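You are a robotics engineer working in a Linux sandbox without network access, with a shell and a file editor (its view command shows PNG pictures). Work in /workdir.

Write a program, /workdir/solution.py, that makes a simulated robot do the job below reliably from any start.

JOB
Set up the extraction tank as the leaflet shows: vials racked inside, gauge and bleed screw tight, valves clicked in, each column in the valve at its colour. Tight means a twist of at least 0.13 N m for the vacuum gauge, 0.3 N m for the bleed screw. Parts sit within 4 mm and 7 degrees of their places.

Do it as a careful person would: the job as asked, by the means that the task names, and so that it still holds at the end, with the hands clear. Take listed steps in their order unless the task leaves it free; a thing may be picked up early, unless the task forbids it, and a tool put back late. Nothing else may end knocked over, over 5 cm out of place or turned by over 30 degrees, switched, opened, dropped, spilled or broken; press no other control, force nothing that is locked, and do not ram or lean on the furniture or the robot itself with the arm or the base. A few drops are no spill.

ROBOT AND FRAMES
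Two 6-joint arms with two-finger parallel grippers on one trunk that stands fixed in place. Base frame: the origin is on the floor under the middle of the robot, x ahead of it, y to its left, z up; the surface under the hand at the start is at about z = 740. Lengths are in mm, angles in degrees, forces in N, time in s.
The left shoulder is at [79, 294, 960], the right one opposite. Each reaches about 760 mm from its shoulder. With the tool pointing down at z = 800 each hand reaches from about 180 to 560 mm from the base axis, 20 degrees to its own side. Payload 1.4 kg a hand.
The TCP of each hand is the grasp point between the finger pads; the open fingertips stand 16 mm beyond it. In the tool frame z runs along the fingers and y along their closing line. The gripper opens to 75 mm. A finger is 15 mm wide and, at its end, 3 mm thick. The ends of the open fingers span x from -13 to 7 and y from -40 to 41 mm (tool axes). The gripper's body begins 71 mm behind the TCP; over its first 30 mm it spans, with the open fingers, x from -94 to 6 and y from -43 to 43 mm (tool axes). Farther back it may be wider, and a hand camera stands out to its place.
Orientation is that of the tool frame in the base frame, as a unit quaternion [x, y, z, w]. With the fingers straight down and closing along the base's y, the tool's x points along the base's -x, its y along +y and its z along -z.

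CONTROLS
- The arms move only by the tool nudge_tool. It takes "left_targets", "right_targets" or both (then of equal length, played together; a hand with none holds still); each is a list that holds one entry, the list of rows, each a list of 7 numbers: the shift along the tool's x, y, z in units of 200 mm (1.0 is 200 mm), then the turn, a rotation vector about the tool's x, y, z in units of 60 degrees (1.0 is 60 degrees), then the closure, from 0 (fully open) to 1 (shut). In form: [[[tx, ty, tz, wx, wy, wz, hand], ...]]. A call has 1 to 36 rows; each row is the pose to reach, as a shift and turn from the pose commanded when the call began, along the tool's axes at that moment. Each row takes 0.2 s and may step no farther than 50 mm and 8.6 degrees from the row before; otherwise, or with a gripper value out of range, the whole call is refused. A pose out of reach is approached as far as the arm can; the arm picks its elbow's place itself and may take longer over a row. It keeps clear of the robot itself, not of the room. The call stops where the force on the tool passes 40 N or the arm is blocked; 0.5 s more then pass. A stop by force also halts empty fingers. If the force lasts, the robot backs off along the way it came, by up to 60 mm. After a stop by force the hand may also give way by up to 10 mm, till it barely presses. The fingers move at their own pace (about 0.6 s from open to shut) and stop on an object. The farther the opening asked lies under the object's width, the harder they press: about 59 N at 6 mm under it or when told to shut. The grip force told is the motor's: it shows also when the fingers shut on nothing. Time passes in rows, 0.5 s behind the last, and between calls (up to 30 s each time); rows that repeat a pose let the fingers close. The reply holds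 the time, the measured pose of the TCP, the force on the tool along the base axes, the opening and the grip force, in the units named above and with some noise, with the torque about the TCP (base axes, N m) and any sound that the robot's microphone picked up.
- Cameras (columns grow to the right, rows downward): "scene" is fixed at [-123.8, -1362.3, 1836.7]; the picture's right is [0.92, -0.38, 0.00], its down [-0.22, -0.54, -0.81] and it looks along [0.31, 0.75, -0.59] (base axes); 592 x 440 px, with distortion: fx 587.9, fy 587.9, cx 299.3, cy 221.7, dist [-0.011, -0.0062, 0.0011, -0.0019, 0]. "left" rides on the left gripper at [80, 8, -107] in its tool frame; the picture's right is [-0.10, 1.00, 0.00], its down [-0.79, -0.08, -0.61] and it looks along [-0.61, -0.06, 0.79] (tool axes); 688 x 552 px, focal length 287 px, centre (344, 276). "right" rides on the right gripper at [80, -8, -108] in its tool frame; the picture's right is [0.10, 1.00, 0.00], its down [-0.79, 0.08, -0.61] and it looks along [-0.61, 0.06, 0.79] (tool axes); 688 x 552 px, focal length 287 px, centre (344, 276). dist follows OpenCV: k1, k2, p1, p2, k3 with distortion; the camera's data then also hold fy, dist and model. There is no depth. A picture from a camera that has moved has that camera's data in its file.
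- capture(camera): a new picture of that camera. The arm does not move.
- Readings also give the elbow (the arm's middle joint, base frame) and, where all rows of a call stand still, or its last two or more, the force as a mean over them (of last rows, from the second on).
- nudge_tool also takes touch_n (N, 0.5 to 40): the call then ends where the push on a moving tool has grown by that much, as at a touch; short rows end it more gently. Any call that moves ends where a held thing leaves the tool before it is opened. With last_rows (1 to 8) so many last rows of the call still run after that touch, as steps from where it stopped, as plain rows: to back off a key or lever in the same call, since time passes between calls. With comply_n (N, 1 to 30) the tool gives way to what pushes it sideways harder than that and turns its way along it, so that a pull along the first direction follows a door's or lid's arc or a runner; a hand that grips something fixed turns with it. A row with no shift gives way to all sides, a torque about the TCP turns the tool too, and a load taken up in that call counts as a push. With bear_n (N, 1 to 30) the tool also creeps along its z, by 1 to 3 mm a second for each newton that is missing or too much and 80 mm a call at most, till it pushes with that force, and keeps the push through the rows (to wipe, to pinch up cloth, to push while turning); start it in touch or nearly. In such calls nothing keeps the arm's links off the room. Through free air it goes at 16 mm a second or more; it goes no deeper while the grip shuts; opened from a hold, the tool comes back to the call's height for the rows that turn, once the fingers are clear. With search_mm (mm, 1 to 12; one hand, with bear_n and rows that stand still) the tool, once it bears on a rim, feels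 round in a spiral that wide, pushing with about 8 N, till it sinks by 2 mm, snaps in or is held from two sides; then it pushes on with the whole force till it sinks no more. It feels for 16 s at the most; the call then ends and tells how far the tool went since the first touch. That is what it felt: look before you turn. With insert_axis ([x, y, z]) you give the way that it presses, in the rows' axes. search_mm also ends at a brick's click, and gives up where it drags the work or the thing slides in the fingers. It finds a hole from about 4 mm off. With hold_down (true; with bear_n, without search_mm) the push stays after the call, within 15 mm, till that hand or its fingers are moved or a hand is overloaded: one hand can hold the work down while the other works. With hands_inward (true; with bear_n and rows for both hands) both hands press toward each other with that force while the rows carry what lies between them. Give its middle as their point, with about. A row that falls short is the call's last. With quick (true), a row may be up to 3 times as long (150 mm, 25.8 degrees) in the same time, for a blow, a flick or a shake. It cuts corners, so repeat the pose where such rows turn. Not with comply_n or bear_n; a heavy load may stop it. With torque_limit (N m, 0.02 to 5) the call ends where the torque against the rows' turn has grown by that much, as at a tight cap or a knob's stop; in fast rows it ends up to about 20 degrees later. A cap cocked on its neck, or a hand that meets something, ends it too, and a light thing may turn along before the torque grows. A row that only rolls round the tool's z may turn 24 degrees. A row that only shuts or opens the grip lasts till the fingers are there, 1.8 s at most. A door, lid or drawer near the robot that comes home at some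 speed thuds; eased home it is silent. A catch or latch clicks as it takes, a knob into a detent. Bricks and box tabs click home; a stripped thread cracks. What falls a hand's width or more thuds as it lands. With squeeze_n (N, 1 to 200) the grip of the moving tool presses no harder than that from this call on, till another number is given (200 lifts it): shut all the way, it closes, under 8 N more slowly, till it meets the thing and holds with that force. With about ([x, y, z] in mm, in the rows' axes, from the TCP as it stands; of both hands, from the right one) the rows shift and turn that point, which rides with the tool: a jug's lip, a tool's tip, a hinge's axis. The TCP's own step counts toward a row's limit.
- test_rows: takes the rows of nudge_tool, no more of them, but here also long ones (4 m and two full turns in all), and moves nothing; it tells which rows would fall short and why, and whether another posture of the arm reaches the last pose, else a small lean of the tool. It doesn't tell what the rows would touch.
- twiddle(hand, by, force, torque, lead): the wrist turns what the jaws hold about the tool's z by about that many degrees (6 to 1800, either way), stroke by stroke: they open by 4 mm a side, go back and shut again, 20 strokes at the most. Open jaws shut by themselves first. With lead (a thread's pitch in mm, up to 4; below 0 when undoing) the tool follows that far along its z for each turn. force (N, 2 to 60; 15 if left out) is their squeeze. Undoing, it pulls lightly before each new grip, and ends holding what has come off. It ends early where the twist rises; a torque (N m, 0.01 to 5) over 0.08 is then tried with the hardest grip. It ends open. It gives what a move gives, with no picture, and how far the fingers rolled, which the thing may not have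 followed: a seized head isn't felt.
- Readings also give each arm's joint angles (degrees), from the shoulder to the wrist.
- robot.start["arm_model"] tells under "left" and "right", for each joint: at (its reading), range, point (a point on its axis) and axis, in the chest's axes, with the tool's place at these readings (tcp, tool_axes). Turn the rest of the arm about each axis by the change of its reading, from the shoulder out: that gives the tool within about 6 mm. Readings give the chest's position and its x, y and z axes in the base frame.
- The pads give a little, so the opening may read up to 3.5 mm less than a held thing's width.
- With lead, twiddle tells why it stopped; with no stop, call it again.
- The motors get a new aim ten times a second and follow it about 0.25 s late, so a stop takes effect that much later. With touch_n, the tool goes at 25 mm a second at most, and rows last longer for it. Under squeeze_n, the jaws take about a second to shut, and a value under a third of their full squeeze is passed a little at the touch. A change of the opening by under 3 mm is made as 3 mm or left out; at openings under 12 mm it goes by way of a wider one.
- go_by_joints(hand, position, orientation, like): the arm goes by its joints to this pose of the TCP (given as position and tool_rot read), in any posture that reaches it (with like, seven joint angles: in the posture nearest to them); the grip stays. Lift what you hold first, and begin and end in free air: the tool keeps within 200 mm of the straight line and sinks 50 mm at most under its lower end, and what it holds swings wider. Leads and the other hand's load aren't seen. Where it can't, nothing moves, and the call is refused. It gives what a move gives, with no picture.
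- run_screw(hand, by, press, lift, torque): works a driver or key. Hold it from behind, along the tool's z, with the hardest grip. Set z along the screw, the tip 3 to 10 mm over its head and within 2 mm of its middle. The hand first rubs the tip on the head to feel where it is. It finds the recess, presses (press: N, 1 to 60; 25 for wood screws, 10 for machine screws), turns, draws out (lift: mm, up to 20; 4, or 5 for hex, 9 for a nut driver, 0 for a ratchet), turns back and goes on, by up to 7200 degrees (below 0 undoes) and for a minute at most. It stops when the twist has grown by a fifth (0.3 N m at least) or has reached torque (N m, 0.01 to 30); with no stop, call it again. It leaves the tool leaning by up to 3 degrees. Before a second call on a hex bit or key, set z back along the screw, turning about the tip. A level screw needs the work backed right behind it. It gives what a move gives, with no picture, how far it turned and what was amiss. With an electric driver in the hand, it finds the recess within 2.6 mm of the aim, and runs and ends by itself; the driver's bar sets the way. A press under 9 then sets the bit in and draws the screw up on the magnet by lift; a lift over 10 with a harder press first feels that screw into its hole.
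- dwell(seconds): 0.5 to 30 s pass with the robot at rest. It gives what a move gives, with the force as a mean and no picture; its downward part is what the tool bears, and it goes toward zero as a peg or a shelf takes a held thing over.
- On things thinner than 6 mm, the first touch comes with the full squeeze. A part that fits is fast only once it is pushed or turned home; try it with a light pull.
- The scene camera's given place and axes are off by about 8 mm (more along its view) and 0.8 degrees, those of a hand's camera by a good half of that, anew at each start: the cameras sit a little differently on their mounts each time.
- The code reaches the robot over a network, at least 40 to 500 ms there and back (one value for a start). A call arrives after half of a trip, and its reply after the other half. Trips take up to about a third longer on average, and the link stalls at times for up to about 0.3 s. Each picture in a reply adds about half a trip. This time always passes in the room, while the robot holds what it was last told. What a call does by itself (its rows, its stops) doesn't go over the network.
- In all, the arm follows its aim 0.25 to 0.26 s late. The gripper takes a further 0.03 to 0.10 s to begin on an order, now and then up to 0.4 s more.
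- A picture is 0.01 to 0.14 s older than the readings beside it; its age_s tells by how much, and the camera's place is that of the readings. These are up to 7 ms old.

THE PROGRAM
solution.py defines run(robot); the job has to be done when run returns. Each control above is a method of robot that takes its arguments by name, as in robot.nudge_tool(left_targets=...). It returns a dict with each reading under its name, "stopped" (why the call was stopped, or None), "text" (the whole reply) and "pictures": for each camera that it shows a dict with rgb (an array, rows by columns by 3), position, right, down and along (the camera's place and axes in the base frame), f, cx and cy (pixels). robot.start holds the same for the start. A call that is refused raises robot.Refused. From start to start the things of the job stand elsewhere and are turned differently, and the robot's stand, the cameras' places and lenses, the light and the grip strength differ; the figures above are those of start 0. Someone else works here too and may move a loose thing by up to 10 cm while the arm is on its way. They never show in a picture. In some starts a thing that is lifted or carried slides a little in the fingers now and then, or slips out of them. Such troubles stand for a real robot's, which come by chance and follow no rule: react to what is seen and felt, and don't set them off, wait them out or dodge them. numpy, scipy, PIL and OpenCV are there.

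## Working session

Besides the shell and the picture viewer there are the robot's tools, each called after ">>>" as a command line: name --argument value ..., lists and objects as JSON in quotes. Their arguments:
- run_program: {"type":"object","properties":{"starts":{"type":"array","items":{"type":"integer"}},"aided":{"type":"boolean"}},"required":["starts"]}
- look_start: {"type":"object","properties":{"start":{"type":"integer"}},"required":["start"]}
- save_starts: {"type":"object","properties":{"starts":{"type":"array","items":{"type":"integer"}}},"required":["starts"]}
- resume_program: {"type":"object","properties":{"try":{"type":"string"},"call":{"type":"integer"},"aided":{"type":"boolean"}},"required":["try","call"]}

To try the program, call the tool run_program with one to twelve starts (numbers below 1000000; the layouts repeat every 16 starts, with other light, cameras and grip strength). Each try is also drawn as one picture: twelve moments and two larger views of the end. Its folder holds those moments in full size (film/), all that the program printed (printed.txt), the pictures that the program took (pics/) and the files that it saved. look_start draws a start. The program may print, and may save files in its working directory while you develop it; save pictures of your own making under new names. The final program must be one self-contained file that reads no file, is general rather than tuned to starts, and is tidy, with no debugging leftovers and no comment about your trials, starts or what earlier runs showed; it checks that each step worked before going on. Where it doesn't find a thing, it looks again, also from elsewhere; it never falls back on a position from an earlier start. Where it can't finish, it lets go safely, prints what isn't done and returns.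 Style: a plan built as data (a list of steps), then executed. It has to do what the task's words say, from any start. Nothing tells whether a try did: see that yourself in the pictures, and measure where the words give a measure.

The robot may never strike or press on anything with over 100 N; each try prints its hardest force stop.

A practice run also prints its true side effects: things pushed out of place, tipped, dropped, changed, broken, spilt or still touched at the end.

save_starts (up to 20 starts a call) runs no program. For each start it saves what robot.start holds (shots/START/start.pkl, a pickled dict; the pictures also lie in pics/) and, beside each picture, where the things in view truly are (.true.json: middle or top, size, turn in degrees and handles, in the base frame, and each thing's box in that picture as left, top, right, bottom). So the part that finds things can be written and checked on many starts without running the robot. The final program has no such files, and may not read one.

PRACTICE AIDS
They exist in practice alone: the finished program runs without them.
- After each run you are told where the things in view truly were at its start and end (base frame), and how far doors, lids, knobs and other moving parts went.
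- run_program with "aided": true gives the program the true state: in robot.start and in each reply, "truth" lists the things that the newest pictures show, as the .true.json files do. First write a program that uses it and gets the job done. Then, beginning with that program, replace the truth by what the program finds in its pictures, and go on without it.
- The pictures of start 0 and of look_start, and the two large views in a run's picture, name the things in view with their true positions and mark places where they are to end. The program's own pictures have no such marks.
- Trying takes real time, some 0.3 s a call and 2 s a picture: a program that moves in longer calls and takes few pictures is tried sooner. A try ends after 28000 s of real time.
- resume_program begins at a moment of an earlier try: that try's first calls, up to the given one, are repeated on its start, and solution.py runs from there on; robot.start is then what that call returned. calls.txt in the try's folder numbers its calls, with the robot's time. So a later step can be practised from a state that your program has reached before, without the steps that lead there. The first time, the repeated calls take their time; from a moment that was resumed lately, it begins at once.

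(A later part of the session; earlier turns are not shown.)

```bash
cd /workdir; cat src/a_motion.py src/b_shapes.py
```

```text
import re
from collections import namedtuple
from functools import cached_property, lru_cache
from itertools import product

import cv2
import numpy as np
from scipy.spatial.transform import Rotation

UP = np.array([0.0, 0.0, 1.0])
BENCH = 740.0
JOINTS = [0, 1, 3, 4, 5, 6]
SPRINGS = np.array([80.0, 80.0, 80.0, 10.0, 10.0, 10.0])     # N m per radian
DEAD_BAND = np.radians([0.43, 0.86, 0.6, 0.6, 0.4, 0.52])    # first guess, refined while moving
BACKLASH = np.radians([0.15, 0.06, 0.0, 0.05, 0.08, 0.06])
LINK_MASSES = [1.5, 1.0, 0.45, 0.4, 0.7]
FULL_OPENING = 75.0


class Trouble(Exception):
    """A step did not work as it should."""


# ---------------------------------------------------------------- geometry

def unit(v):
    v = np.asarray(v, float)
    return v / np.maximum(np.linalg.norm(v, axis=-1, keepdims=True), 1e-12)


def norm(v):
    return float(np.linalg.norm(v))


def cross(a, b):
    return np.array([a[1] * b[2] - a[2] * b[1], a[2] * b[0] - a[0] * b[2], a[0] * b[1] - a[1] * b[0]])


def angle_about(axis, a, b):
    """The turn in radians about a unit axis that takes a toward b."""
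    return np.arctan2(axis @ cross(a, b), a @ b - (a @ axis) * (b @ axis))


def turn(v):
    return cv2.Rodrigues(np.asarray(v, float))[0]


def turn_of(R):
    return Rotation.from_matrix(R).as_rotvec()


def frame(p=(0, 0, 0), R=np.eye(3)):
    T = np.eye(4)
    T[:3, :3], T[:3, 3] = R, p
    return T


def inverse(T):
    return frame(-T[:3, :3].T @ T[:3, 3], T[:3, :3].T)


def apply(T, points):
    return np.asarray(points, float) @ T[:3, :3].T + T[:3, 3]


def shifted(T, d):
    return frame(T[:3, 3] + d, T[:3, :3])


def blend(A, B, s):
    return frame(A[:3, 3] + s * (B[:3, 3] - A[:3, 3]),
                 turn(s * turn_of(B[:3, :3] @ A[:3, :3].T)) @ A[:3, :3])


def gap(A, B):
    """Distance in mm and angle in degrees between two frames."""
    return norm(A[:3, 3] - B[:3, 3]), np.degrees(norm(turn_of(A[:3, :3] @ B[:3, :3].T)))


def spin(degrees):
    return turn([0, 0, np.radians(degrees)])


def heading(v):
    return float(np.degrees(np.arctan2(v[1], v[0])))


def wrap(degrees, period=360.0):
    return (degrees + period / 2) % period - period / 2


def tool(p, yaw=0.0, pitch=0.0):
    """Tool frame that faces along yaw; pitch 0 points down, 90 points level. The pads stay upright."""
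    return frame(p, spin(yaw) @ turn([0, -np.radians(pitch), 0]) @ np.diag([-1.0, 1.0, -1.0]))


# ---------------------------------------------------------------- arms

class Chain:
    """Kinematics of one arm."""

    def __init__(self, model, chest):
        self.at = np.radians(np.array(model["at"])[JOINTS])
        self.low, self.high = np.radians(np.array(model["range"])[JOINTS]).T
        self.points = np.array(model["point"])[JOINTS] + chest
        self.axes = unit(np.array(model["axis"])[JOINTS])
        axes = Rotation.from_matrix(np.array(model["tool_axes"]).T).as_matrix()
        self.home = frame(np.array(model["tcp"]) + chest, axes)
        self.home_wrist = self.points[4] + self.axes[4] * (self.axes[4] @ (self.points[5] - self.points[4]))
        self.wrist = apply(inverse(self.home), self.home_wrist)
        self.low[2] = self.at[2] - angle_about(self.axes[1], *np.diff(self.points[1:4], axis=0))    # elbow straight

    def forward(self, q):
        """The tool frame, and a point on and the direction of each joint's axis."""
        R, t = np.eye(3), np.zeros(3)
        points, axes = np.empty((6, 3)), np.empty((6, 3))
        for j in range(6):
            points[j], axes[j] = R @ self.points[j] + t, R @ self.axes[j]
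            R = R @ turn(self.axes[j] * (q[j] - self.at[j]))
            t = points[j] - R @ self.points[j]
        return frame(t, R) @ self.home, points, axes

    def jacobian(self, q):
        T, points, axes = self.forward(q)
        return np.vstack([np.cross(axes, T[:3, 3] - points).T, axes.T])

    def solve(self, T):
        """Joint angles with the elbow up for a tool frame, whatever their ranges; None if it is too far."""
        (post, shoulder, elbow, knee), (pan, pitch, _, _, bend, roll) = self.points[:4], self.axes
        wrist = apply(T, self.wrist)
        first = angle_about(pan, self.home_wrist - post, wrist - post)
        back = turn(-first * pan)
        R, wrist = back @ T[:3, :3] @ self.home[:3, :3].T, post + back @ (wrist - post)
        fifth = np.arccos(np.clip(pitch @ R @ roll * np.sign(pitch @ cross(roll, bend)), -1, 1)) - self.at[4]
        total = angle_about(pitch, turn(fifth * bend) @ roll, R @ roll)
        sixth = angle_about(roll, pitch, (turn(total * pitch) @ turn(fifth * bend)).T @ R @ pitch)
        span = wrist - turn(total * pitch) @ (self.home_wrist - knee) - shoulder
        upper, lower = elbow - shoulder, knee - elbow
        cosine = (span @ span - upper @ upper - lower @ lower) / (2 * norm(upper) * norm(lower))
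        if abs(cosine) > 1:
            return None
        third = np.arccos(cosine) + self.low[2] - self.at[2]
        second = angle_about(pitch, upper + turn(third * pitch) @ lower, span)
        return wrap(self.at + [first, second, third, total - second - third, fifth, sixth], 2 * np.pi)

    def strength(self, q):
        """How many newtons the arm can bear down with before a joint yields too far."""
        return float((0.19 * SPRINGS / np.maximum(1e-3 * np.abs(self.jacobian(q)[2]), 1e-6)).min())

    def weight_torques(self, q):
        T, points, axes = self.forward(q)
        centres = np.array([(points[1] + points[2]) / 2, (points[2] + points[3]) / 2,
                            (points[3] + points[4]) / 2, points[4], points[5] + 30 * T[:3, 2]])
        moments = np.array(LINK_MASSES)[:, None] * centres
        torques = np.zeros(6)
        for j in range(1, 6):
            lever = moments[j - 1:].sum(0) - sum(LINK_MASSES[j - 1:]) * points[j]
            torques[j] = -9.81e-3 * (lever[1] * axes[j, 0] - lever[0] * axes[j, 1])
        return torques


class Drive:
    """Moves one arm by joint paths and makes up for its soft, sticky joints."""

    def __init__(self, name, start):
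        self.name = name
        self.chain = Chain(start["arm_model"][name], np.array([0.0, 0.0, round(start["chest position"][2])]))
        self.closure = max(0.0, 1 - start[name + "_opening"] / FULL_OPENING)
        self.q = None
        self.read(start)
        self.lag = np.stack([np.zeros(6), DEAD_BAND], 1)          # per joint: bias and half dead band
        self.lag_cov = np.array([np.diag([0.01 ** 2, (0.4 * w) ** 2]) for w in DEAD_BAND])
        self.anchor()

    def read(self, reply):
        name = self.name
        self.told = frame(reply[name + "_position"], Rotation.from_quat(reply[name + "_tool_rot"]).as_matrix())
        rough = np.radians(np.array(reply[name + "_joint angles"])[JOINTS])
        T = self.chain.forward(rough)[0]
        J = self.chain.jacobian(rough) * np.array([10, 10, 10, 1e3, 1e3, 1e3])[:, None]
        error = np.r_[10 * (self.told[:3, 3] - T[:3, 3]), 1e3 * turn_of(self.told[:3, :3] @ T[:3, :3].T)]
        self.motors = rough + np.linalg.solve(J.T @ J + 1e6 * np.eye(6), J.T @ error)
        self.trail(self.motors if self.q is None else self.q)
        self.opening = reply[name + "_opening"]
        self.grip_force = reply[name + "_grip_force"]
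        self.force = np.array(reply[name + "_contact_force"])
        self.torque = np.array(reply[name + "_ft_torque"])

    def trail(self, before):
        """The joints stay where they were before, as far as the gears' backlash lets them."""
        self.q = np.clip(before, self.motors - BACKLASH, self.motors + BACKLASH)

    def anchor(self):
        """Takes the command to be where the arm is, after a call that moved it by itself."""
        self.aim = self.motors.copy()
        self.way = np.zeros(6)
        self.lag[:, 0] = 0
        self.unsettle(0.015)

    def unsettle(self, radians):
        self.lag_cov[:, 0, 0] += radians ** 2

    def aims(self, path, wrench=None):
        """Commanded joint angles that make the arm follow a path while it pushes with a wrench."""
        out, way, mark = [], self.way.copy(), self.q.copy()
        for k, q in enumerate(path):
            moving = np.abs(q - mark) > np.radians(0.04)
            way[moving] = np.sign(q - mark)[moving]
            mark[moving] = q[moving]
            aim = q + self.lag[:, 0] + self.lag[:, 1] * way
            if wrench is not None:
                aim = aim + self.chain.jacobian(q).T @ (wrench[k] * [1e-3, 1e-3, 1e-3, 1, 1, 1]) / SPRINGS
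            out.append(np.clip(aim, self.chain.low + 0.004, self.chain.high - 0.004))
        return out, way

    def learn(self, before):
        """Updates the friction model from where a move through free air has ended."""
        travel = np.abs(self.q - before).max()
        for j in range(6):
            P = self.lag_cov[j] + np.diag([(0.0012 + 0.012 * min(travel, 1.0)) ** 2, 0.0003 ** 2])
            h = np.array([1.0, self.way[j]])
            gain = P @ h / (h @ P @ h + 0.0006 ** 2)
            self.lag[j] += gain * (self.aim[j] - self.q[j] - h @ self.lag[j])
            self.lag[j, 1] = np.clip(self.lag[j, 1], 0.2 * DEAD_BAND[j], 2.5 * DEAD_BAND[j])
            self.lag_cov[j] = P - np.outer(gain, h @ P)

    def batch(self, aims):
        """How many of some commanded postures fit into one call, whose turn has to stay under half a circle."""
        origin = self.chain.forward(self.aim)[0]
        return next((k for k, aim in enumerate(aims[:36]) if gap(origin, self.chain.forward(aim)[0])[1] > 150), len(aims[:36]))

    def rows(self, aims):
        origin = inverse(self.chain.forward(self.aim)[0])
        frames = [origin @ self.chain.forward(aim)[0] for aim in aims]
        return [[float(v) for v in np.r_[T[:3, 3] / 200, np.degrees(turn_of(T[:3, :3])) / 60, self.closure]] for T in frames]


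class Body:
    """Both arms, and the calls that move them."""

    def __init__(self, robot):
        self.robot = robot
        self.drives = {name: Drive(name, robot.start) for name in ("left", "right")}
        self.snaps = 0                            # how often something has been heard to snap in
        self.stop = ""                            # why the last call was stopped

    def take(self, reply):
        for drive in self.drives.values():
            drive.read(reply)
        self.stop = reply["stopped"] or ""
        self.snaps += any(line.startswith("heard") and ("snap" in line or "click" in line) for line in reply["text"].splitlines())
        return reply

    def readings(self):
        return {name: (drive.q, drive.opening) for name, drive in self.drives.items()}

    def send(self, aims, **options):
        """Plays commanded joint paths of equal length; says whether they ran to their end."""
        drives = [self.drives[name] for name in aims]
        rows = {drive.name: [] for drive in drives}
        last = {drive.name: drive.aim for drive in drives}
        for k in range(len(aims[drives[0].name])):
            steps = [gap(d.chain.forward(last[d.name])[0], d.chain.forward(aims[d.name][k])[0]) for d in drives]
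            parts = int(max(max(mm / 44, degrees / 7.6) for mm, degrees in steps)) + 1
            for name in rows:
                rows[name] += [last[name] + (aims[name][k] - last[name]) * (i + 1) / parts for i in range(parts)]
                last[name] = aims[name][k]
        while rows[drives[0].name]:
            count = min(drive.batch(rows[drive.name]) for drive in drives)
            targets = {drive.name + "_targets": [drive.rows(rows[drive.name][:count])] for drive in drives}
            reply = self.take(self.robot.nudge_tool(**targets, **options))
            short = re.search(r"out of reach.*?row (\d+)", reply["text"])
            for drive in drives:
                drive.aim = rows[drive.name][(int(short[1]) if short else count) - 1]
                del rows[drive.name][:count]
                if reply["stopped"]:
                    drive.anchor()
                elif short:
                    drive.unsettle(0.01)
            if reply["stopped"] or short:
                return False
        return True

    def follow(self, paths, wrenches=None, slop=np.inf, **options):
        """Moves along joint paths, one per arm; a miss of under slop mm is put down to the joints' friction."""
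        count = max(len(path) for path in paths.values())
        aims, before = {}, {}
        for name, path in paths.items():
            drive = self.drives[name]
            before[name] = drive.q
            aims[name], drive.way = drive.aims(path, (wrenches or {}).get(name))
            aims[name] += [aims[name][-1]] * (count - len(path))
        done = self.send(aims, **options)
        for name, path in paths.items() if done else ():
            drive, came = self.drives[name], before[name].copy()
            for q in path:
                came = np.where(np.abs(q - path[-1]) > np.radians(1), q, came)
            drive.trail(came)
            if gap(drive.told, drive.chain.forward(path[-1])[0])[0] < slop:
                drive.learn(before[name])
        return done

# ---------------------------------------------------------------- shapes

# Colours of upward faces, as multiples of the bench's colour.
TONES = {
    "black": (0.39, 0.4, 0.42), "hole": (0.18, 0.18, 0.18), "white": (1.45, 1.45, 1.47), "grey": (1.22, 1.25, 1.28),
    "floor": (1.06, 1.14, 1.13), "slate": (0.72, 0.78, 0.88), "teal": (0.53, 0.8, 0.95), "brown": (0.64, 0.42, 0.33),
    "brass": (1.2, 0.93, 0.3), "red": (1.21, 0.47, 0.45), "yellow": (1.41, 1.18, 0.39), "green": (0.44, 0.96, 0.57),
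    "blue": (0.43, 0.7, 1.33), "purple": (0.81, 0.53, 1.1), "glass": None,
}
COLOURS = ["red", "yellow", "green", "blue", "purple"]
PITCH = 34.0                                      # between ports, and between the rack's holes
SLOTS = [PITCH * (k - 2) for k in range(5)]
STORES = [48.0 * (k - 2) for k in range(5)]       # holes of the strips that the small parts come in
STUD = 111.6
FACES = [(0, 1, 2), (4, 5, 6), (0, 1, 4), (2, 3, 6), (0, 2, 4), (1, 3, 5)]
SEAMS = [(a, a | bit) for a in range(8) for bit in (1, 2, 4) if not a & bit]


def brick(x, y, z, tone):
    """A box; a single number stands for a half width."""
    x, y = [(-v, v) if np.isscalar(v) else v for v in (x, y)]
    return np.array([[a, b, c] for a in x for b in y for c in z], float), tone


def rod(radius, z, tone, x=0.0):
    return np.array([x, 0.0, radius, *z]), tone


def walls(x, y, thickness, z, tone):
    return [brick(x, sorted((s * y, s * (y - thickness))), z, tone) for s in (-1, 1)] + \
           [brick(sorted((s * x, s * (x - thickness))), y - thickness, z, tone) for s in (-1, 1)]


def spaced(a, b, step):
    count = max(1, int(round(norm(b - a) / step)))
    return a + (b - a) * ((np.arange(count) + 0.5) / count)[:, None]


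class Shape:
    """A rigid thing made of six-sided bricks and of rods along its z."""

    def __init__(self, *solids, shaded_to=-np.inf):
        self.shaded_to = shaded_to                # edges under this height are lost in the thing's own shadow
        bricks = [(data, tone) for data, tone in solids if data.ndim == 2]
        rods = [(data, tone) for data, tone in solids if data.ndim == 1]
        self.corners = np.array([data for data, _ in bricks]).reshape(-1, 8, 3)
        self.rods = np.array([data for data, _ in rods]).reshape(-1, 5)
        self.opaque = np.array([TONES[tone] is not None for _, tone in bricks], bool)
        self.tones = np.array([TONES[tone] for _, tone in bricks + rods if TONES[tone]])
        a, b, c = (self.corners[:, list(k)] for k in zip(*FACES))
        normals = unit(np.cross(b - a, c - a))
        normals *= np.sign(((a - self.corners.mean(1, keepdims=True)) * normals).sum(2, keepdims=True))
        self.normals, self.offsets = normals, (normals * a).sum(2)
        ends = [self.rods[:, [0, 1, k]] + self.rods[:, [2]] * [x, y, 0]
                for k in (3, 4) for x, y in ((1, 0), (-1, 0), (0, 1), (0, -1))]
        self.extremes = np.vstack([self.corners.reshape(-1, 3)] + ends)
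        self.centre = (self.extremes.min(0) + self.extremes.max(0)) / 2
        self.half = self.extremes.max(0) - self.centre
        self.radius = np.linalg.norm(self.extremes - self.centre, axis=1).max()

    def cast(self, eye, rays):
        """For each unit ray from the eye: how far it goes, and the tone and the normal of what it hits."""
        reach, normals = [], []
        if self.opaque.any():
            faces = self.normals[self.opaque]
            slope = (rays @ faces.reshape(-1, 3).T).reshape(len(rays), -1, 6)
            t = (self.offsets[self.opaque] - faces @ eye) / np.where(np.abs(slope) < 1e-9, 1e-9, slope)
            entering = np.where(slope < 0, t, -np.inf)
            near = entering.max(2)
            reach.append(np.where((near > 0) & (near < np.where(slope >= 0, t, np.inf).min(2)), near, np.inf))
            normals.append(faces[np.arange(len(faces)), entering.argmax(2)])
        if len(self.rods):
            start, flat = eye[:2] - self.rods[:, :2], rays[:, :2]
            a, b = (flat ** 2).sum(1, keepdims=True) + 1e-12, flat @ start.T
            square = b ** 2 - a * ((start ** 2).sum(1) - self.rods[:, 2] ** 2)
            root = np.sqrt(np.maximum(square, 0))
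            caps = (self.rods[:, 3:] - eye[2]) / np.where(np.abs(rays[:, 2]) < 1e-9, 1e-9, rays[:, 2])[:, None, None]
            side = (-b - root) / a
            near, far = np.maximum(side, caps.min(2)), np.minimum((-b + root) / a, caps.max(2))
            reach.append(np.where((square > 0) & (near > 0) & (near < far), near, np.inf))
            radial = np.dstack([(start + side[..., None] * flat[:, None]) / self.rods[:, 2:3], np.zeros_like(side)])
            normals.append(np.where((side < near)[..., None], -np.sign(rays[:, 2])[:, None, None] * UP, radial))
        reach = np.hstack(reach)
        rows, first = np.arange(len(rays)), reach.argmin(1)
        return reach[rows, first], self.tones[first], np.concatenate(normals, 1)[rows, first]

    def edges(self, eye, step):
        """Points and directions of the edges and outlines that may show from the eye."""
        points, directions = [], []
        for corners, normals, offsets in zip(*(a[self.opaque] for a in (self.corners, self.normals, self.offsets))):
            facing = np.abs(corners @ normals.T - offsets)[:, normals @ eye > offsets] < 1e-3
            flat = abs(corners[1, 2] - corners[0, 2]) < 0.2
            for a, b in SEAMS:
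                if (facing[a] & facing[b]).any() and (a & b & 1 or not flat):
                    points.append(spaced(corners[a], corners[b], step))
                    directions.append(np.tile(unit(corners[b] - corners[a]), (len(points[-1]), 1)))
        for x, y, radius, low, high in self.rods:
            angles = np.linspace(0, 2 * np.pi, max(8, int(2 * np.pi * radius / step)), endpoint=False)
            ring = np.c_[np.cos(angles), np.sin(angles), 0 * angles]
            for z in ([high] if high - low < 0.2 else [low, high]):
                points.append([x, y, z] + radius * ring)
                directions.append(np.cross(UP, ring))
            away = eye[:2] - [x, y]
            if high - low > 1 and norm(away) > radius:
                for sign in (-1, 1):
                    angle = np.arctan2(away[1], away[0]) + sign * np.arccos(radius / norm(away))
                    foot = np.array([x + radius * np.cos(angle), y + radius * np.sin(angle), low])
                    points.append(spaced(foot, foot + (high - low) * UP, step))
                    directions.append(np.tile(UP, (len(points[-1]), 1)))
        points, directions = np.vstack(points), np.vstack(directions)
        return points[points[:, 2] > self.shaded_to], directions[points[:, 2] > self.shaded_to]

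    @cached_property
    def cloud(self):
        """Points on the surface, a few millimetres apart."""
        points = []
        for corners in self.corners:
            for a, b, c in FACES:
                u, v = corners[b] - corners[a], corners[c] - corners[a]
                s, t = (w.reshape(-1, 1) for w in np.meshgrid(*(np.linspace(0, 1, int(norm(w) / 8) + 2) for w in (u, v))))
                points.append(corners[a] + s * u + t * v + s * t * (corners[b | c] - corners[b] - v))
        for x, y, radius, low, high in self.rods:
            s, t = np.meshgrid(np.linspace(0, 2 * np.pi, int(0.8 * radius) + 6, endpoint=False),
                               np.linspace(low, high, int((high - low) / 8) + 2))
            points.append(np.c_[x + radius * np.cos(s.ravel()), y + radius * np.sin(s.ravel()), t.ravel()])
        points = np.vstack(points)
        return points[np.unique(np.round(points / 1.5), axis=0, return_index=True)[1]]

    def distance(self, points):
        """How far each point is from the shape at least; below zero inside."""
        found = [np.full(len(points), np.inf)]
        if len(self.corners):
            beyond = (points @ self.normals.reshape(-1, 3).T).reshape(len(points), -1, 6) - self.offsets
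            found.append(beyond.max(2).min(1))
        for x, y, radius, low, high in self.rods:
            found.append(np.maximum(np.hypot(points[:, 0] - x, points[:, 1] - y) - radius,
                                    np.maximum(low - points[:, 2], points[:, 2] - high)))
        return np.min(found, 0)


def decal(z):
    return z, z + 0.1


SHAPES = {
    "tank": Shape(brick(142, 50, (0, 7), "black"), brick(130.2, 39, (7, 12.7), "floor"),
                  *walls(130, 39, 7, (12.7, 92), "glass"), *walls(130.4, 39.2, 7.5, (92, 92.7), "black")),
    "rack": Shape(brick(121, 30, (0, 2.8), "teal"), brick(99.8, 14, (2.8, 9.2), "teal"), brick(99.8, 14, (32, 51.7), "teal"),
                  *[brick(sorted((92.4 * s, 99.8 * s)), 14, (9.2, 32), "teal") for s in (-1, 1)],
                  *[brick(sorted((92.4 * s, 99.8 * s)), 9.6, (51.7, 69.3), "teal") for s in (-1, 1)]),
    "lid": Shape(brick(122, 31, (0, 6), "black"), brick(130, 39, (6, 11.9), "grey"), brick(126, 15.1, (11.9, 25.6), "grey"),
                 *[brick((x - 12, x + 12), y, decal(11.9), colour)
                   for x, colour in zip(SLOTS, COLOURS) for y in ((-35, -19), (19, 35))],
                 *[rod(3.3, decal(25.6), "hole", x) for x in SLOTS],
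                 *[rod(4.8, (25.6, 37), "grey", x) for x in (-STUD, STUD)], shaded_to=10),
    "strip": Shape(brick(117.8, 16, (0, 14), "slate"), *[rod(3.8, decal(14), "hole", x) for x in STORES]),
    "tray": Shape(brick(117.8, 19, (0, 24.3), "slate")),
    "vial": Shape(rod(7.4, (0, 66), "brown"), rod(6.3, decal(66), "hole")),
    "gauge": Shape(rod(9.3, (0, 14.5), "brass"), rod(20, (14.5, 33), "black"), rod(18.2, decal(33), "white")),
    "screw": Shape(rod(9.1, (0, 13.3), "brass"), rod(13, (13.3, 26), "brass")),
    "valve": Shape(rod(3.1, (0, 10), "white"), rod(5.6, (10, 18), "black"), rod(7.2, (18, 32), "black"),
                   rod(3.8, decal(32), "hole")),
    **{colour: Shape(rod(3, (0, 10), "white"), rod(7.4, (10, 23), "white"), rod(7.4, (23, 54.5), colour),
                     rod(7.4, (54.5, 67.7), "white"), rod(9.6, (67.7, 70), "white")) for colour in COLOURS},
}

TRUNK = Shape(brick((-65, 158), 428, (780, 855), "black"), brick((-70, 10), 40, (855, 1500), "black"),
              *[brick((0, 120), (y - 55, y + 55), (855, 1030), "black") for y in (-300, 300)])

# Cuts through a finger along the tool's z: z, front x, back x, thickness.
FINGER = np.array([[16, 4, -3, 2], [13, 6.5, -6.3, 2.5], [6, 6.5, -12.5, 3.7], [-2, 6.5, -19.1, 5.2],
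                   [-12, 6.5, -25.3, 6.8], [-27, 6.5, -34.8, 12.9], [-42, 6.5, -45, 19.3], [-71, 6.5, -94, 24]])


@lru_cache(maxsize=None)
def gripper(opening, side):
    """The hand in its tool frame; side is 1 for the left hand and -1 for the right."""
    fingers = [(np.array([[cut[1 + a], sign * (opening / 2 + b * cut[3]), cut[0]]
                          for a in (0, 1) for b in (0, 1) for cut in pair]), "black")
               for sign in (-1, 1) for pair in zip(FINGER, FINGER[1:])]
    camera = apply(frame([80, 8 * side, -107.5], turn([0, np.radians(-37.7), 0])), brick((-42, 8), 15, (-27, 3), "glass")[0])
    return Shape(*fingers, brick((-94, 7), max(43, opening / 2 + 22), (-101, -71), "black"),
                 brick((-80, 2), opening / 2 + 1, (-71, -62), "black"),
                 rod(33, (-215, -101), "black", -44), (camera, "glass"), brick((-15, 70), 12, (-143, -120), "glass"))
```

```bash
cd /workdir; cat src/e_room.py src/g_grips.py
```

```text
# ---------------------------------------------------------------- keeping clear

AMPLE = 20.0                                      # more clearance than this is of no interest
LIFT = np.radians([0, -6, 0, 3, 0, 0])            # a change of posture that raises the hand
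ROAM = np.radians([9, 6, 12, 14, 12, 18])         # how far a detour strays at each bend


class Room:
    """What one hand, and what it carries, has to keep clear of."""

    def __init__(self, belief, hand, without=(), alone=False):
        self.hand, self.area = hand, belief.area
        self.floor = min([BENCH] + [apply(thing.pose(), thing.shape.extremes)[:, 2].min() for thing in without])
        solids = [(thing.shape, thing.pose()) for thing in belief.known() if thing not in without and thing.root() is not hand]
        self.solids = [(shape, inverse(T), apply(T, shape.centre)) for shape, T in solids + [(TRUNK, np.eye(4))]]
        other = belief.other(hand)
        T, joints, _ = other.state()
        links = [spaced(a, b, 40) for a, b in zip(joints[1:4], joints[2:5])]
        self.balls = np.vstack(links + [apply(T, [[-44, 0, -150], [-50, -25, -80], [-50, 25, -80], [0, 0, -25], [50, 0, -115]])])
        if alone:
            self.balls = self.balls[:0]

    def distance(self, points, margins=0.0):
        """The least distance of some points from the surroundings, less their margins."""
        margins = np.broadcast_to(margins, len(points))
        height = points[:, 2] - self.floor
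        least = min(AMPLE, (height - margins).min() + 2)
        if self.area is None:
            least = min(least, height.min() - 120)
        else:
            # Whatever stands around the job's own parts is taken to rise steeply.
            beyond = np.maximum(points[:, :2] - self.area[1], [[-np.inf, self.area[0, 1]]] - points[:, :2]).max(1) - 20
            least = min(least, (np.maximum((height - 2.4 * beyond) / 2.6, height - 240) - margins)[beyond > 0].min(initial=AMPLE))
        low, high = points.min(0), points.max(0)
        for shape, into, middle in self.solids:
            if norm(middle - np.clip(middle, low, high)) < shape.radius + AMPLE:
                local = apply(into, points)
                near = (np.abs(local - shape.centre) < shape.half + max(least, 0) + margins.max()).all(1)
                if near.any():
                    least = min(least, (shape.distance(local[near]) - margins[near]).min())
        for ball in self.balls[np.linalg.norm(self.balls - np.clip(self.balls, low, high), axis=1) < 65 + AMPLE]:
            least = min(least, np.linalg.norm(points - ball, axis=1).min() - 65)
        return least

    def clearance(self, T, opening):
        """Of the hand at a frame; the farther from the fingertips, the more room is asked for."""
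        cloud = gripper(round(opening), self.hand.side).cloud
        return self.distance(apply(T, cloud), 0.045 * (np.linalg.norm(cloud, axis=1) + 10))

    def arm_room(self, q, opening):
        """Of the forearm and the wrist at a posture, and of the hand from the robot's body."""
        T, joints, _ = self.hand.forward(q)
        wrist = apply(T, self.hand.chain.wrist)
        links = np.vstack([spaced(joints[2], joints[3], 30), spaced(joints[3], wrist, 20), wrist])
        return min(self.distance(links, 46.0), self.hand.trunk_room(q, opening) - 11)

    def passage(self, q, opening):
        """Of the hand, its forearm and its load at a posture."""
        T = self.hand.forward(q)[0]
        least = min(self.clearance(T, opening), self.arm_room(q, opening))
        held = self.hand.held
        return least if held is None else min(least, self.distance(apply(T @ held.local, held.shape.cloud)))

    def course(self, postures, mm=14.0):
        """Postures a short way apart along straight joint moves."""
        out = []
        for a, b in zip(postures, postures[1:]):
            way, degrees = gap(self.hand.chain.forward(a)[0], self.hand.chain.forward(b)[0])
            count = int(max(way, 2.2 * degrees, 3 * np.degrees(np.abs(b - a).max())) / mm) + 1
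            out += [a + (b - a) * (k + 1) / count for k in range(count)]
        return out

    def route(self, start, goal, opening, least_lift=0):
        """Postures to pass on a clear way between two others: with the arm raised as far as is needed, or else by a detour."""
        hand, random = self.hand, np.random.default_rng(least_lift)
        ends = [(hand.chain.forward(q)[0][:3, 3], self.passage(q, opening)) for q in (start, goal)]

        def is_clear(postures, wanted):
            course = self.course(postures)
            return all(hand.leeway(q) > 0 for q in postures if q is not start and q is not goal) and all(
                self.passage(q, opening) > min(wanted, *(least - 1.5 + wanted / 100 * norm(hand.chain.forward(q)[0][:3, 3] - p)
                                                         for p, least in ends))
                for q in (course[k] for k in random.permutation(len(course))))

        for lifts in sorted(product(range(least_lift, 5), repeat=2), key=sum):
            vias = [q + lift * LIFT for q, lift in zip((start, goal), lifts) if lift]
            if is_clear([start, *vias, goal], 15):
                return [*vias, goal]
        trees = [[start]], [[goal]]
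        for k in range(1500):
            wanted, tree, facing = max(15 - k / 50, 4), trees[k % 2], trees[1 - k % 2]
            branch = tree[random.integers(len(tree)) if k % 4 < 2 else 0]
            q = branch[-1] + random.uniform(0.1, 1.2) * (random.uniform(0, 4) * LIFT + random.normal(size=6) * ROAM)
            if is_clear([branch[-1], q], wanted):
                tree.append(branch + [q])
                nearest = min(facing, key=lambda other: norm(other[-1] - q) + 0.2 * len(other))
                if is_clear([q, nearest[-1]], wanted):
                    return (tree[-1] + nearest[::-1])[::1 - 2 * (k % 2)][1:]
        raise Trouble("there is no clear way for the %s hand" % hand.name)


# ---------------------------------------------------------------- moving the hands

class Arms:
    """Moves the hands by what is believed of them."""

    def __init__(self, body, belief):
        self.body, self.belief = body, belief

    def sync(self):
        self.belief.advance(self.body.readings())

    def follow(self, hand, path, wrenches=None, **options):
        done = self.body.follow({hand.name: path}, wrenches and {hand.name: wrenches}, **options)
        self.sync()
        return done

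    def open(self, hand, mm, **options):
        hand.drive.closure = float(np.clip(1 - mm / FULL_OPENING, 0, 1))
        self.body.send({hand.name: [hand.drive.aim] * 3}, **options)
        self.sync()

    def check_hold(self, hand):
        if hand.held is not None and not hand.holds():
            raise Trouble("the %s has slipped out" % hand.held.name)

    def travel(self, hand, goal, opening=None):
        """Goes to a posture by a clear way; by a higher one if it is stopped."""
        if opening is not None:
            hand.drive.closure = 1 - opening / FULL_OPENING
        for least_lift in range(3):
            room = Room(self.belief, hand)
            course = np.array([hand.q] + room.course([hand.q] + room.route(hand.q, goal, max(hand.opening, opening or 0), least_lift)))
            count = int(0.55 * len(course)) + 2
            along = (1 - np.cos(np.linspace(0, np.pi, count + 1)[1:])) / 2 * (len(course) - 1)
            done = self.follow(hand, list(np.array([np.interp(along, np.arange(len(course)), joint) for joint in course.T]).T))
            self.check_hold(hand)
            if done:
                return
        raise Trouble("the %s arm was stopped on its way" % hand.name)

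    def rise(self, hand, mm):
        """Lifts a hand straight up, as far as it gets."""
        start = hand.pose()
        path = [hand.solve(shifted(start, z * UP)) for z in np.linspace(0, mm, int(abs(mm) / 9) + 2)[1:]]
        path = [q for q in path if q is not None]
        if path:
            self.follow(hand, path)

    def relax(self, hand):
        self.follow(hand, [hand.q] * 2, slop=0)

    def rest_posture(self, hand):
        return hand.solve(tool([270, 440 * hand.side, 1000], 30 * hand.side, 10))

    def park(self, hand):
        if np.abs(hand.q - self.rest_posture(hand)).max() > 0.15:
            self.travel(hand, self.rest_posture(hand))

    def straight(self, hand, goal, mm=12.0, start=None):
        """Postures along a straight line to a frame."""
        start = hand.pose() if start is None else start
        way, degrees = gap(start, goal)
        count = int(max(way, 2.5 * degrees) / mm) + 1
        path = [hand.solve(blend(start, goal, (k + 1) / count)) for k in range(count)]
        if path[-1] is None:
            raise Trouble("the %s hand can't reach that far" % hand.name)
        return [q for q in path if q is not None]

# ---------------------------------------------------------------- choosing grips

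Grip = namedtuple("Grip", "frame width cost")     # the tool's frame within the thing's
Stance = namedtuple("Stance", "cost frame opening")

HOVER = 14.0                                      # how far over its seat's mouth a thing is held for a last look
TIPS, PADS = (1, 0, 11.5), (-1, 0, 7)             # points between the fingers that a thing's axis may pass through
ROUND_GRIPS = {"vial": [59, 45], "valve": [25.5], "gauge": [25], "screw": [20.5], **dict.fromkeys(COLOURS, [60, 45, 32])}
LONG_GRIPS = {"rack": (48, 28.0, PADS), "lid": (20.5, 30.2, TIPS)}


@lru_cache(maxsize=None)
def grips(kind):
    """The ways to hold a kind of thing."""
    shape, found = SHAPES[kind], []
    if kind in LONG_GRIPS:
        height, width, pinch = LONG_GRIPS[kind]
        return [Grip(tool([x, 0, height], yaw, pitch) @ frame(np.negative(pinch)), width, abs(x) / 12 + abs(pitch) / 25)
                for x in (-34, -17, 0, 17, 34) for yaw in (0, 180) for pitch in (-15, 0, 12, 24)]
    for rank, height in enumerate(ROUND_GRIPS[kind]):
        width = 2 * max(radius for _, _, radius, low, high in shape.rods if low <= height <= high)
        for pitch in (-135, -120, -105, -90, -75, -60, -45, -30, -15, 0, 15, 30, 45, 55, 65, 75, 82, 90, 105, 120, 135):
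            for pinch in (PADS, TIPS):
                T = tool([0, 0, height], 0, pitch) @ frame(np.negative(pinch))
                snag = -gripper(round(width), 1).distance(apply(inverse(T), shape.cloud)).min()
                if snag < 2.6:
                    found.append(Grip(T, width, abs(pitch - 15) / 70 + (pinch is TIPS) + 0.3 * rank + 2.5 * (snag > 1)))
    if kind == "valve":                           # end to end, for one that lies where no finger fits beside it
        lying = frame(shape.centre, turn([0, -np.pi / 2, 0]))
        found += [Grip(lying @ tool([0, 0, 0], yaw, pitch) @ frame(np.negative(TIPS)), 2 * shape.half[2], 3 + abs(pitch) / 40)
                  for yaw in (-90, 90) for pitch in (-30, -15, 0, 15, 30, 45)]
    return found


def tilt_of(T):
    """By how many degrees a tool frame is off pointing straight down."""
    return np.degrees(np.arccos(np.clip(-T[2, 2], -1, 1)))


def lift_of(thing):
    return max(0.0, thing.sunk_to - thing.pose()[2, 3]) + 28


def alike(thing, T):
    """Frames in which a thing would look the same as in a given one."""
    if thing.big:
        return [T]
    axis, height = T[:3, 2], ROUND_GRIPS[thing.kind][0]
    if abs(axis[2]) > 0.985:
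        R = np.diag([1.0, np.sign(axis[2]), np.sign(axis[2])])
        return [frame(T[:3, 3] + height * (axis - R[:, 2]), spin(angle) @ R) for angle in range(0, 360, 15)]
    level = unit(cross(UP, axis))
    R = np.c_[cross(level, axis), level, axis]
    return [frame(T[:3, 3], R @ spin(angle)) for angle in (0, 180, 15, -15, 165, 195)]


# Ways to straddle a thing: cost, room at each finger, a shift across and along it, a turn and a lean.
STRADDLES = [(0, 7, 0, 0, 0, 0), (1.2, 4.5, 0, 0, 0, 0), (2.2, 2.5, 0, 0, 0, 0)]
SKEW_STRADDLES = sorted(STRADDLES + [(2.4 + 0.5 * abs(across) + 0.2 * abs(along) + 0.05 * abs(degrees), 4, across, along, degrees, 0)
                                     for across in (0, -2, 2, -4.5, 4.5, -7, 7) for along in (0, -4, 4) for degrees in (0, -20, 20)])
LEANING_STRADDLES = STRADDLES + [(2.4 + 0.3 * abs(lean), 6, 0, 0, 0, lean) for lean in (-7, 7, -12, 12, -17, 17)]


class Stances:
    """Rates how a hand can come straight down to take up, or to put down, a thing that has a frame."""

    def __init__(self, room, thing, T, rise, taking, tight=0.0):
        self.room, self.hand, self.frames, self.rise = room, room.hand, alike(thing, T), rise
        self.tight = tight                        # the least clearance that will do
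        self.care = 1 if taking else 2
        self.widest = 0 if thing.big else 2 * thing.shape.rods[:, 2].max()
        self.straddles = STRADDLES
        if taking and (thing.big or abs(T[2, 2]) < 0.3):
            self.straddles = LEANING_STRADDLES if thing.big else SKEW_STRADDLES
        self.reached, self.rated = {}, {}

    def awkwardness(self, T, q, leeway):
        tilt, bend = tilt_of(T), abs(np.degrees(q[4]) - 90)
        return (self.care * (max(0, tilt - 30) / 25 + max(0, tilt - 56) / 6) + 6 * abs(T[2, 1])
                + max(0, 14 - leeway) / 5 + bend / 100 + max(0, bend - 38) ** 2 / 200 + 0.25 * abs(q[5]))

    def reachable(self, grip, near=None):
        """The tool frames in reach for a grip, each with what its posture costs."""
        if id(grip) not in self.reached:
            options = []
            for T in (T @ grip.frame for T in self.frames):
                low = self.hand.solve(T, False) if T[2, 2] < 0.1 else None
                high = None if low is None else self.hand.solve(shifted(T, self.rise * UP), False)
                leeway = 0 if high is None else min(self.hand.leeway(low), self.hand.leeway(high))
                if leeway > 1:
                    options.append((self.awkwardness(T, low, leeway) + (0 if near is None else 2 * np.abs(high - near).max()), T))
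            self.reached[id(grip)] = sorted(options, key=lambda option: option[0])
        return self.reached[id(grip)]

    def bound(self, grip):
        return self.reachable(grip)[0][0] if self.reachable(grip) else np.inf

    def best(self, grip, near=None):
        if id(grip) not in self.rated:
            best = Stance(np.inf, None, None)
            for (cost, T), (extra, slack, across, along, degrees, lean) in product(self.reachable(grip, near), self.straddles):
                if cost + extra < best.cost:
                    opening, least = max(grip.width, self.widest - 1) + 2 * slack, 5.0
                    ahead = cross(UP, T[:3, 1])
                    S = twisted(T, np.r_[across * T[:3, 1] + along * ahead, np.radians(degrees * UP + lean * ahead)], apply(T, TIPS))
                    for z in (0, 10, 22, 36, self.rise):
                        if least > self.tight and z <= self.rise and cost + extra + 0.6 * (5 - least) < best.cost:
                            least = min(least, self.room.clearance(shifted(S, z * UP), opening))
                    total = cost + extra + 0.6 * (5 - least)
                    q = self.hand.solve(S) if least > self.tight and total < best.cost else None
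                    if q is not None and self.room.arm_room(q, opening) > 2 * self.tight:
                        total += max(0, 30 - self.hand.trunk_room(q, opening)) / 7
                        best = min(best, Stance(total, S, opening), key=lambda stance: stance.cost)
            self.rated[id(grip)] = best
        return self.rated[id(grip)]


def cheapest(options, limit):
    """Of some (grip, stances at one end, stances at the other, surcharge), the one that costs least, with its cost."""
    best = limit, None
    bounds = [grip.cost + start.bound(grip) + end.bound(grip) + extra for grip, start, end, extra in options]
    for k in np.argsort(bounds):
        grip, *ends, _ = options[k]
        cost = bounds[k]
        for end in ends:
            if cost < best[0]:
                cost += end.best(grip).cost - end.bound(grip)
        if cost < best[0]:
            best = cost, options[k]
    return best


def nowhere(places):
    return np.zeros(len(places), bool)


class Planner:
    """Chooses the hand and the grip for a transfer, and a stop on the way where one grip won't do."""

    def __init__(self, belief, thing, tight=0.0):
        self.belief, self.thing, self.tight = belief, thing, tight
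        self.rooms = [Room(belief, hand, [thing], alone=True) for hand in belief.hands.values()]
        self.others = [other for other in belief.known() if other is not thing and other.root() not in belief.hands.values()]
        self.source = [Stances(room, thing, thing.pose(), lift_of(thing), True, tight) for room in self.rooms]

    def at(self, seat):
        return [Stances(room, self.thing, seat_frame(seat), seat.depth + HOVER, False, self.tight) for room in self.rooms]

    def transfer(self, start, end, limit=np.inf):
        failed = self.thing.failed
        return cheapest([(grip, a, b, 3 * failed.count((a.hand.name, id(grip)))) for a, b in zip(start, end)
                         for grip in grips(self.thing.kind)], limit)

    def open_spots(self, keep_off):
        """Handy places on the bench with room around them."""
        (front, right), (back, left) = self.belief.area
        spots = np.array([[x, y, BENCH + 7] for x in np.arange(front + 22, back - 20, 12) for y in np.arange(right + 15, left - 10, 12)])
        free = np.min([other.shape.distance(apply(inverse(other.pose()), spots)) for other in self.others], 0)
        reach = np.min([np.linalg.norm(spots[:, :2] - room.hand.chain.points[0, :2], axis=1) for room in self.rooms], 0)
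        merit = (np.minimum(free, 70) + 0.4 * np.minimum(spots[:, 0] - front, 60) - 0.15 * np.abs(reach - 330)
                 - 0.05 * np.linalg.norm(spots - self.thing.middle(), axis=1))
        merit[(free < 26) | keep_off(spots[:, :2])] = -np.inf
        for _ in range(8):
            if np.isfinite(merit.max()):
                spot = spots[merit.argmax()]
                merit[np.linalg.norm(spots - spot, axis=1) < 110] = -np.inf
                yield spot

    def stops(self, keep_off):
        """Places to put the thing down, each with a surcharge: on the bench, and in empty holes."""
        thing, seats = self.thing, []
        stands = thing.kind in ("gauge", "screw") and thing.pose()[2, 2] > -0.7
        for spot, pose in product(self.open_spots(keep_off), [(0, 0)] if stands else [(yaw, 90) for yaw in range(0, 360, 45)]):
            R = Rotation.from_euler("ZY", pose, degrees=True).as_matrix()
            place = np.r_[(spot - R @ thing.shape.centre)[:2], BENCH - (thing.shape.extremes @ R[2]).min()]
            seats.append((2.0 * (thing.kind == "vial") + norm(place - thing.middle()) / 150, Seat(None, frame(place, R), 10)))
        for holder in (other for other in self.others if other.kind == HOLDER_OF.get(thing.kind)):
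            floor, mouth = HOLDERS[holder.kind]
            for x in STORES:
                top = apply(holder.pose(), [[x, 0, mouth + 10]])
                if all(other.shape.distance(apply(inverse(other.pose()), top))[0] > 12
                       for other in self.others + [thing] if other is not holder):
                    seats.append((2.0, Seat(holder, frame([x, 0, floor]), mouth - floor)))
        return sorted(seats, key=lambda pair: pair[0])

    def plan(self, seat, keep_off=nowhere, aside=False):
        """The cost, the hand, the grip and the seat of the next transfer, if there is one; with aside, of one to a stop."""
        goal = seat and self.at(seat)
        best, choice = (np.inf, None) if aside else self.transfer(self.source, goal)
        first = seat
        if best > 11 and not self.thing.big:
            best -= 4
            for extra, stop in self.stops(keep_off):
                between = self.at(stop)
                cost, leg = self.transfer(self.source, between, best - extra)
                if leg:
                    onward, second = self.transfer(between, goal, best - extra - cost) if goal else (0, True)
                    onward = onward if second else 40
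                    if extra + cost + onward < best:
                        best, choice, first = extra + cost + onward, leg, stop
        return choice and (best, choice[1].hand, choice[0], first)
```

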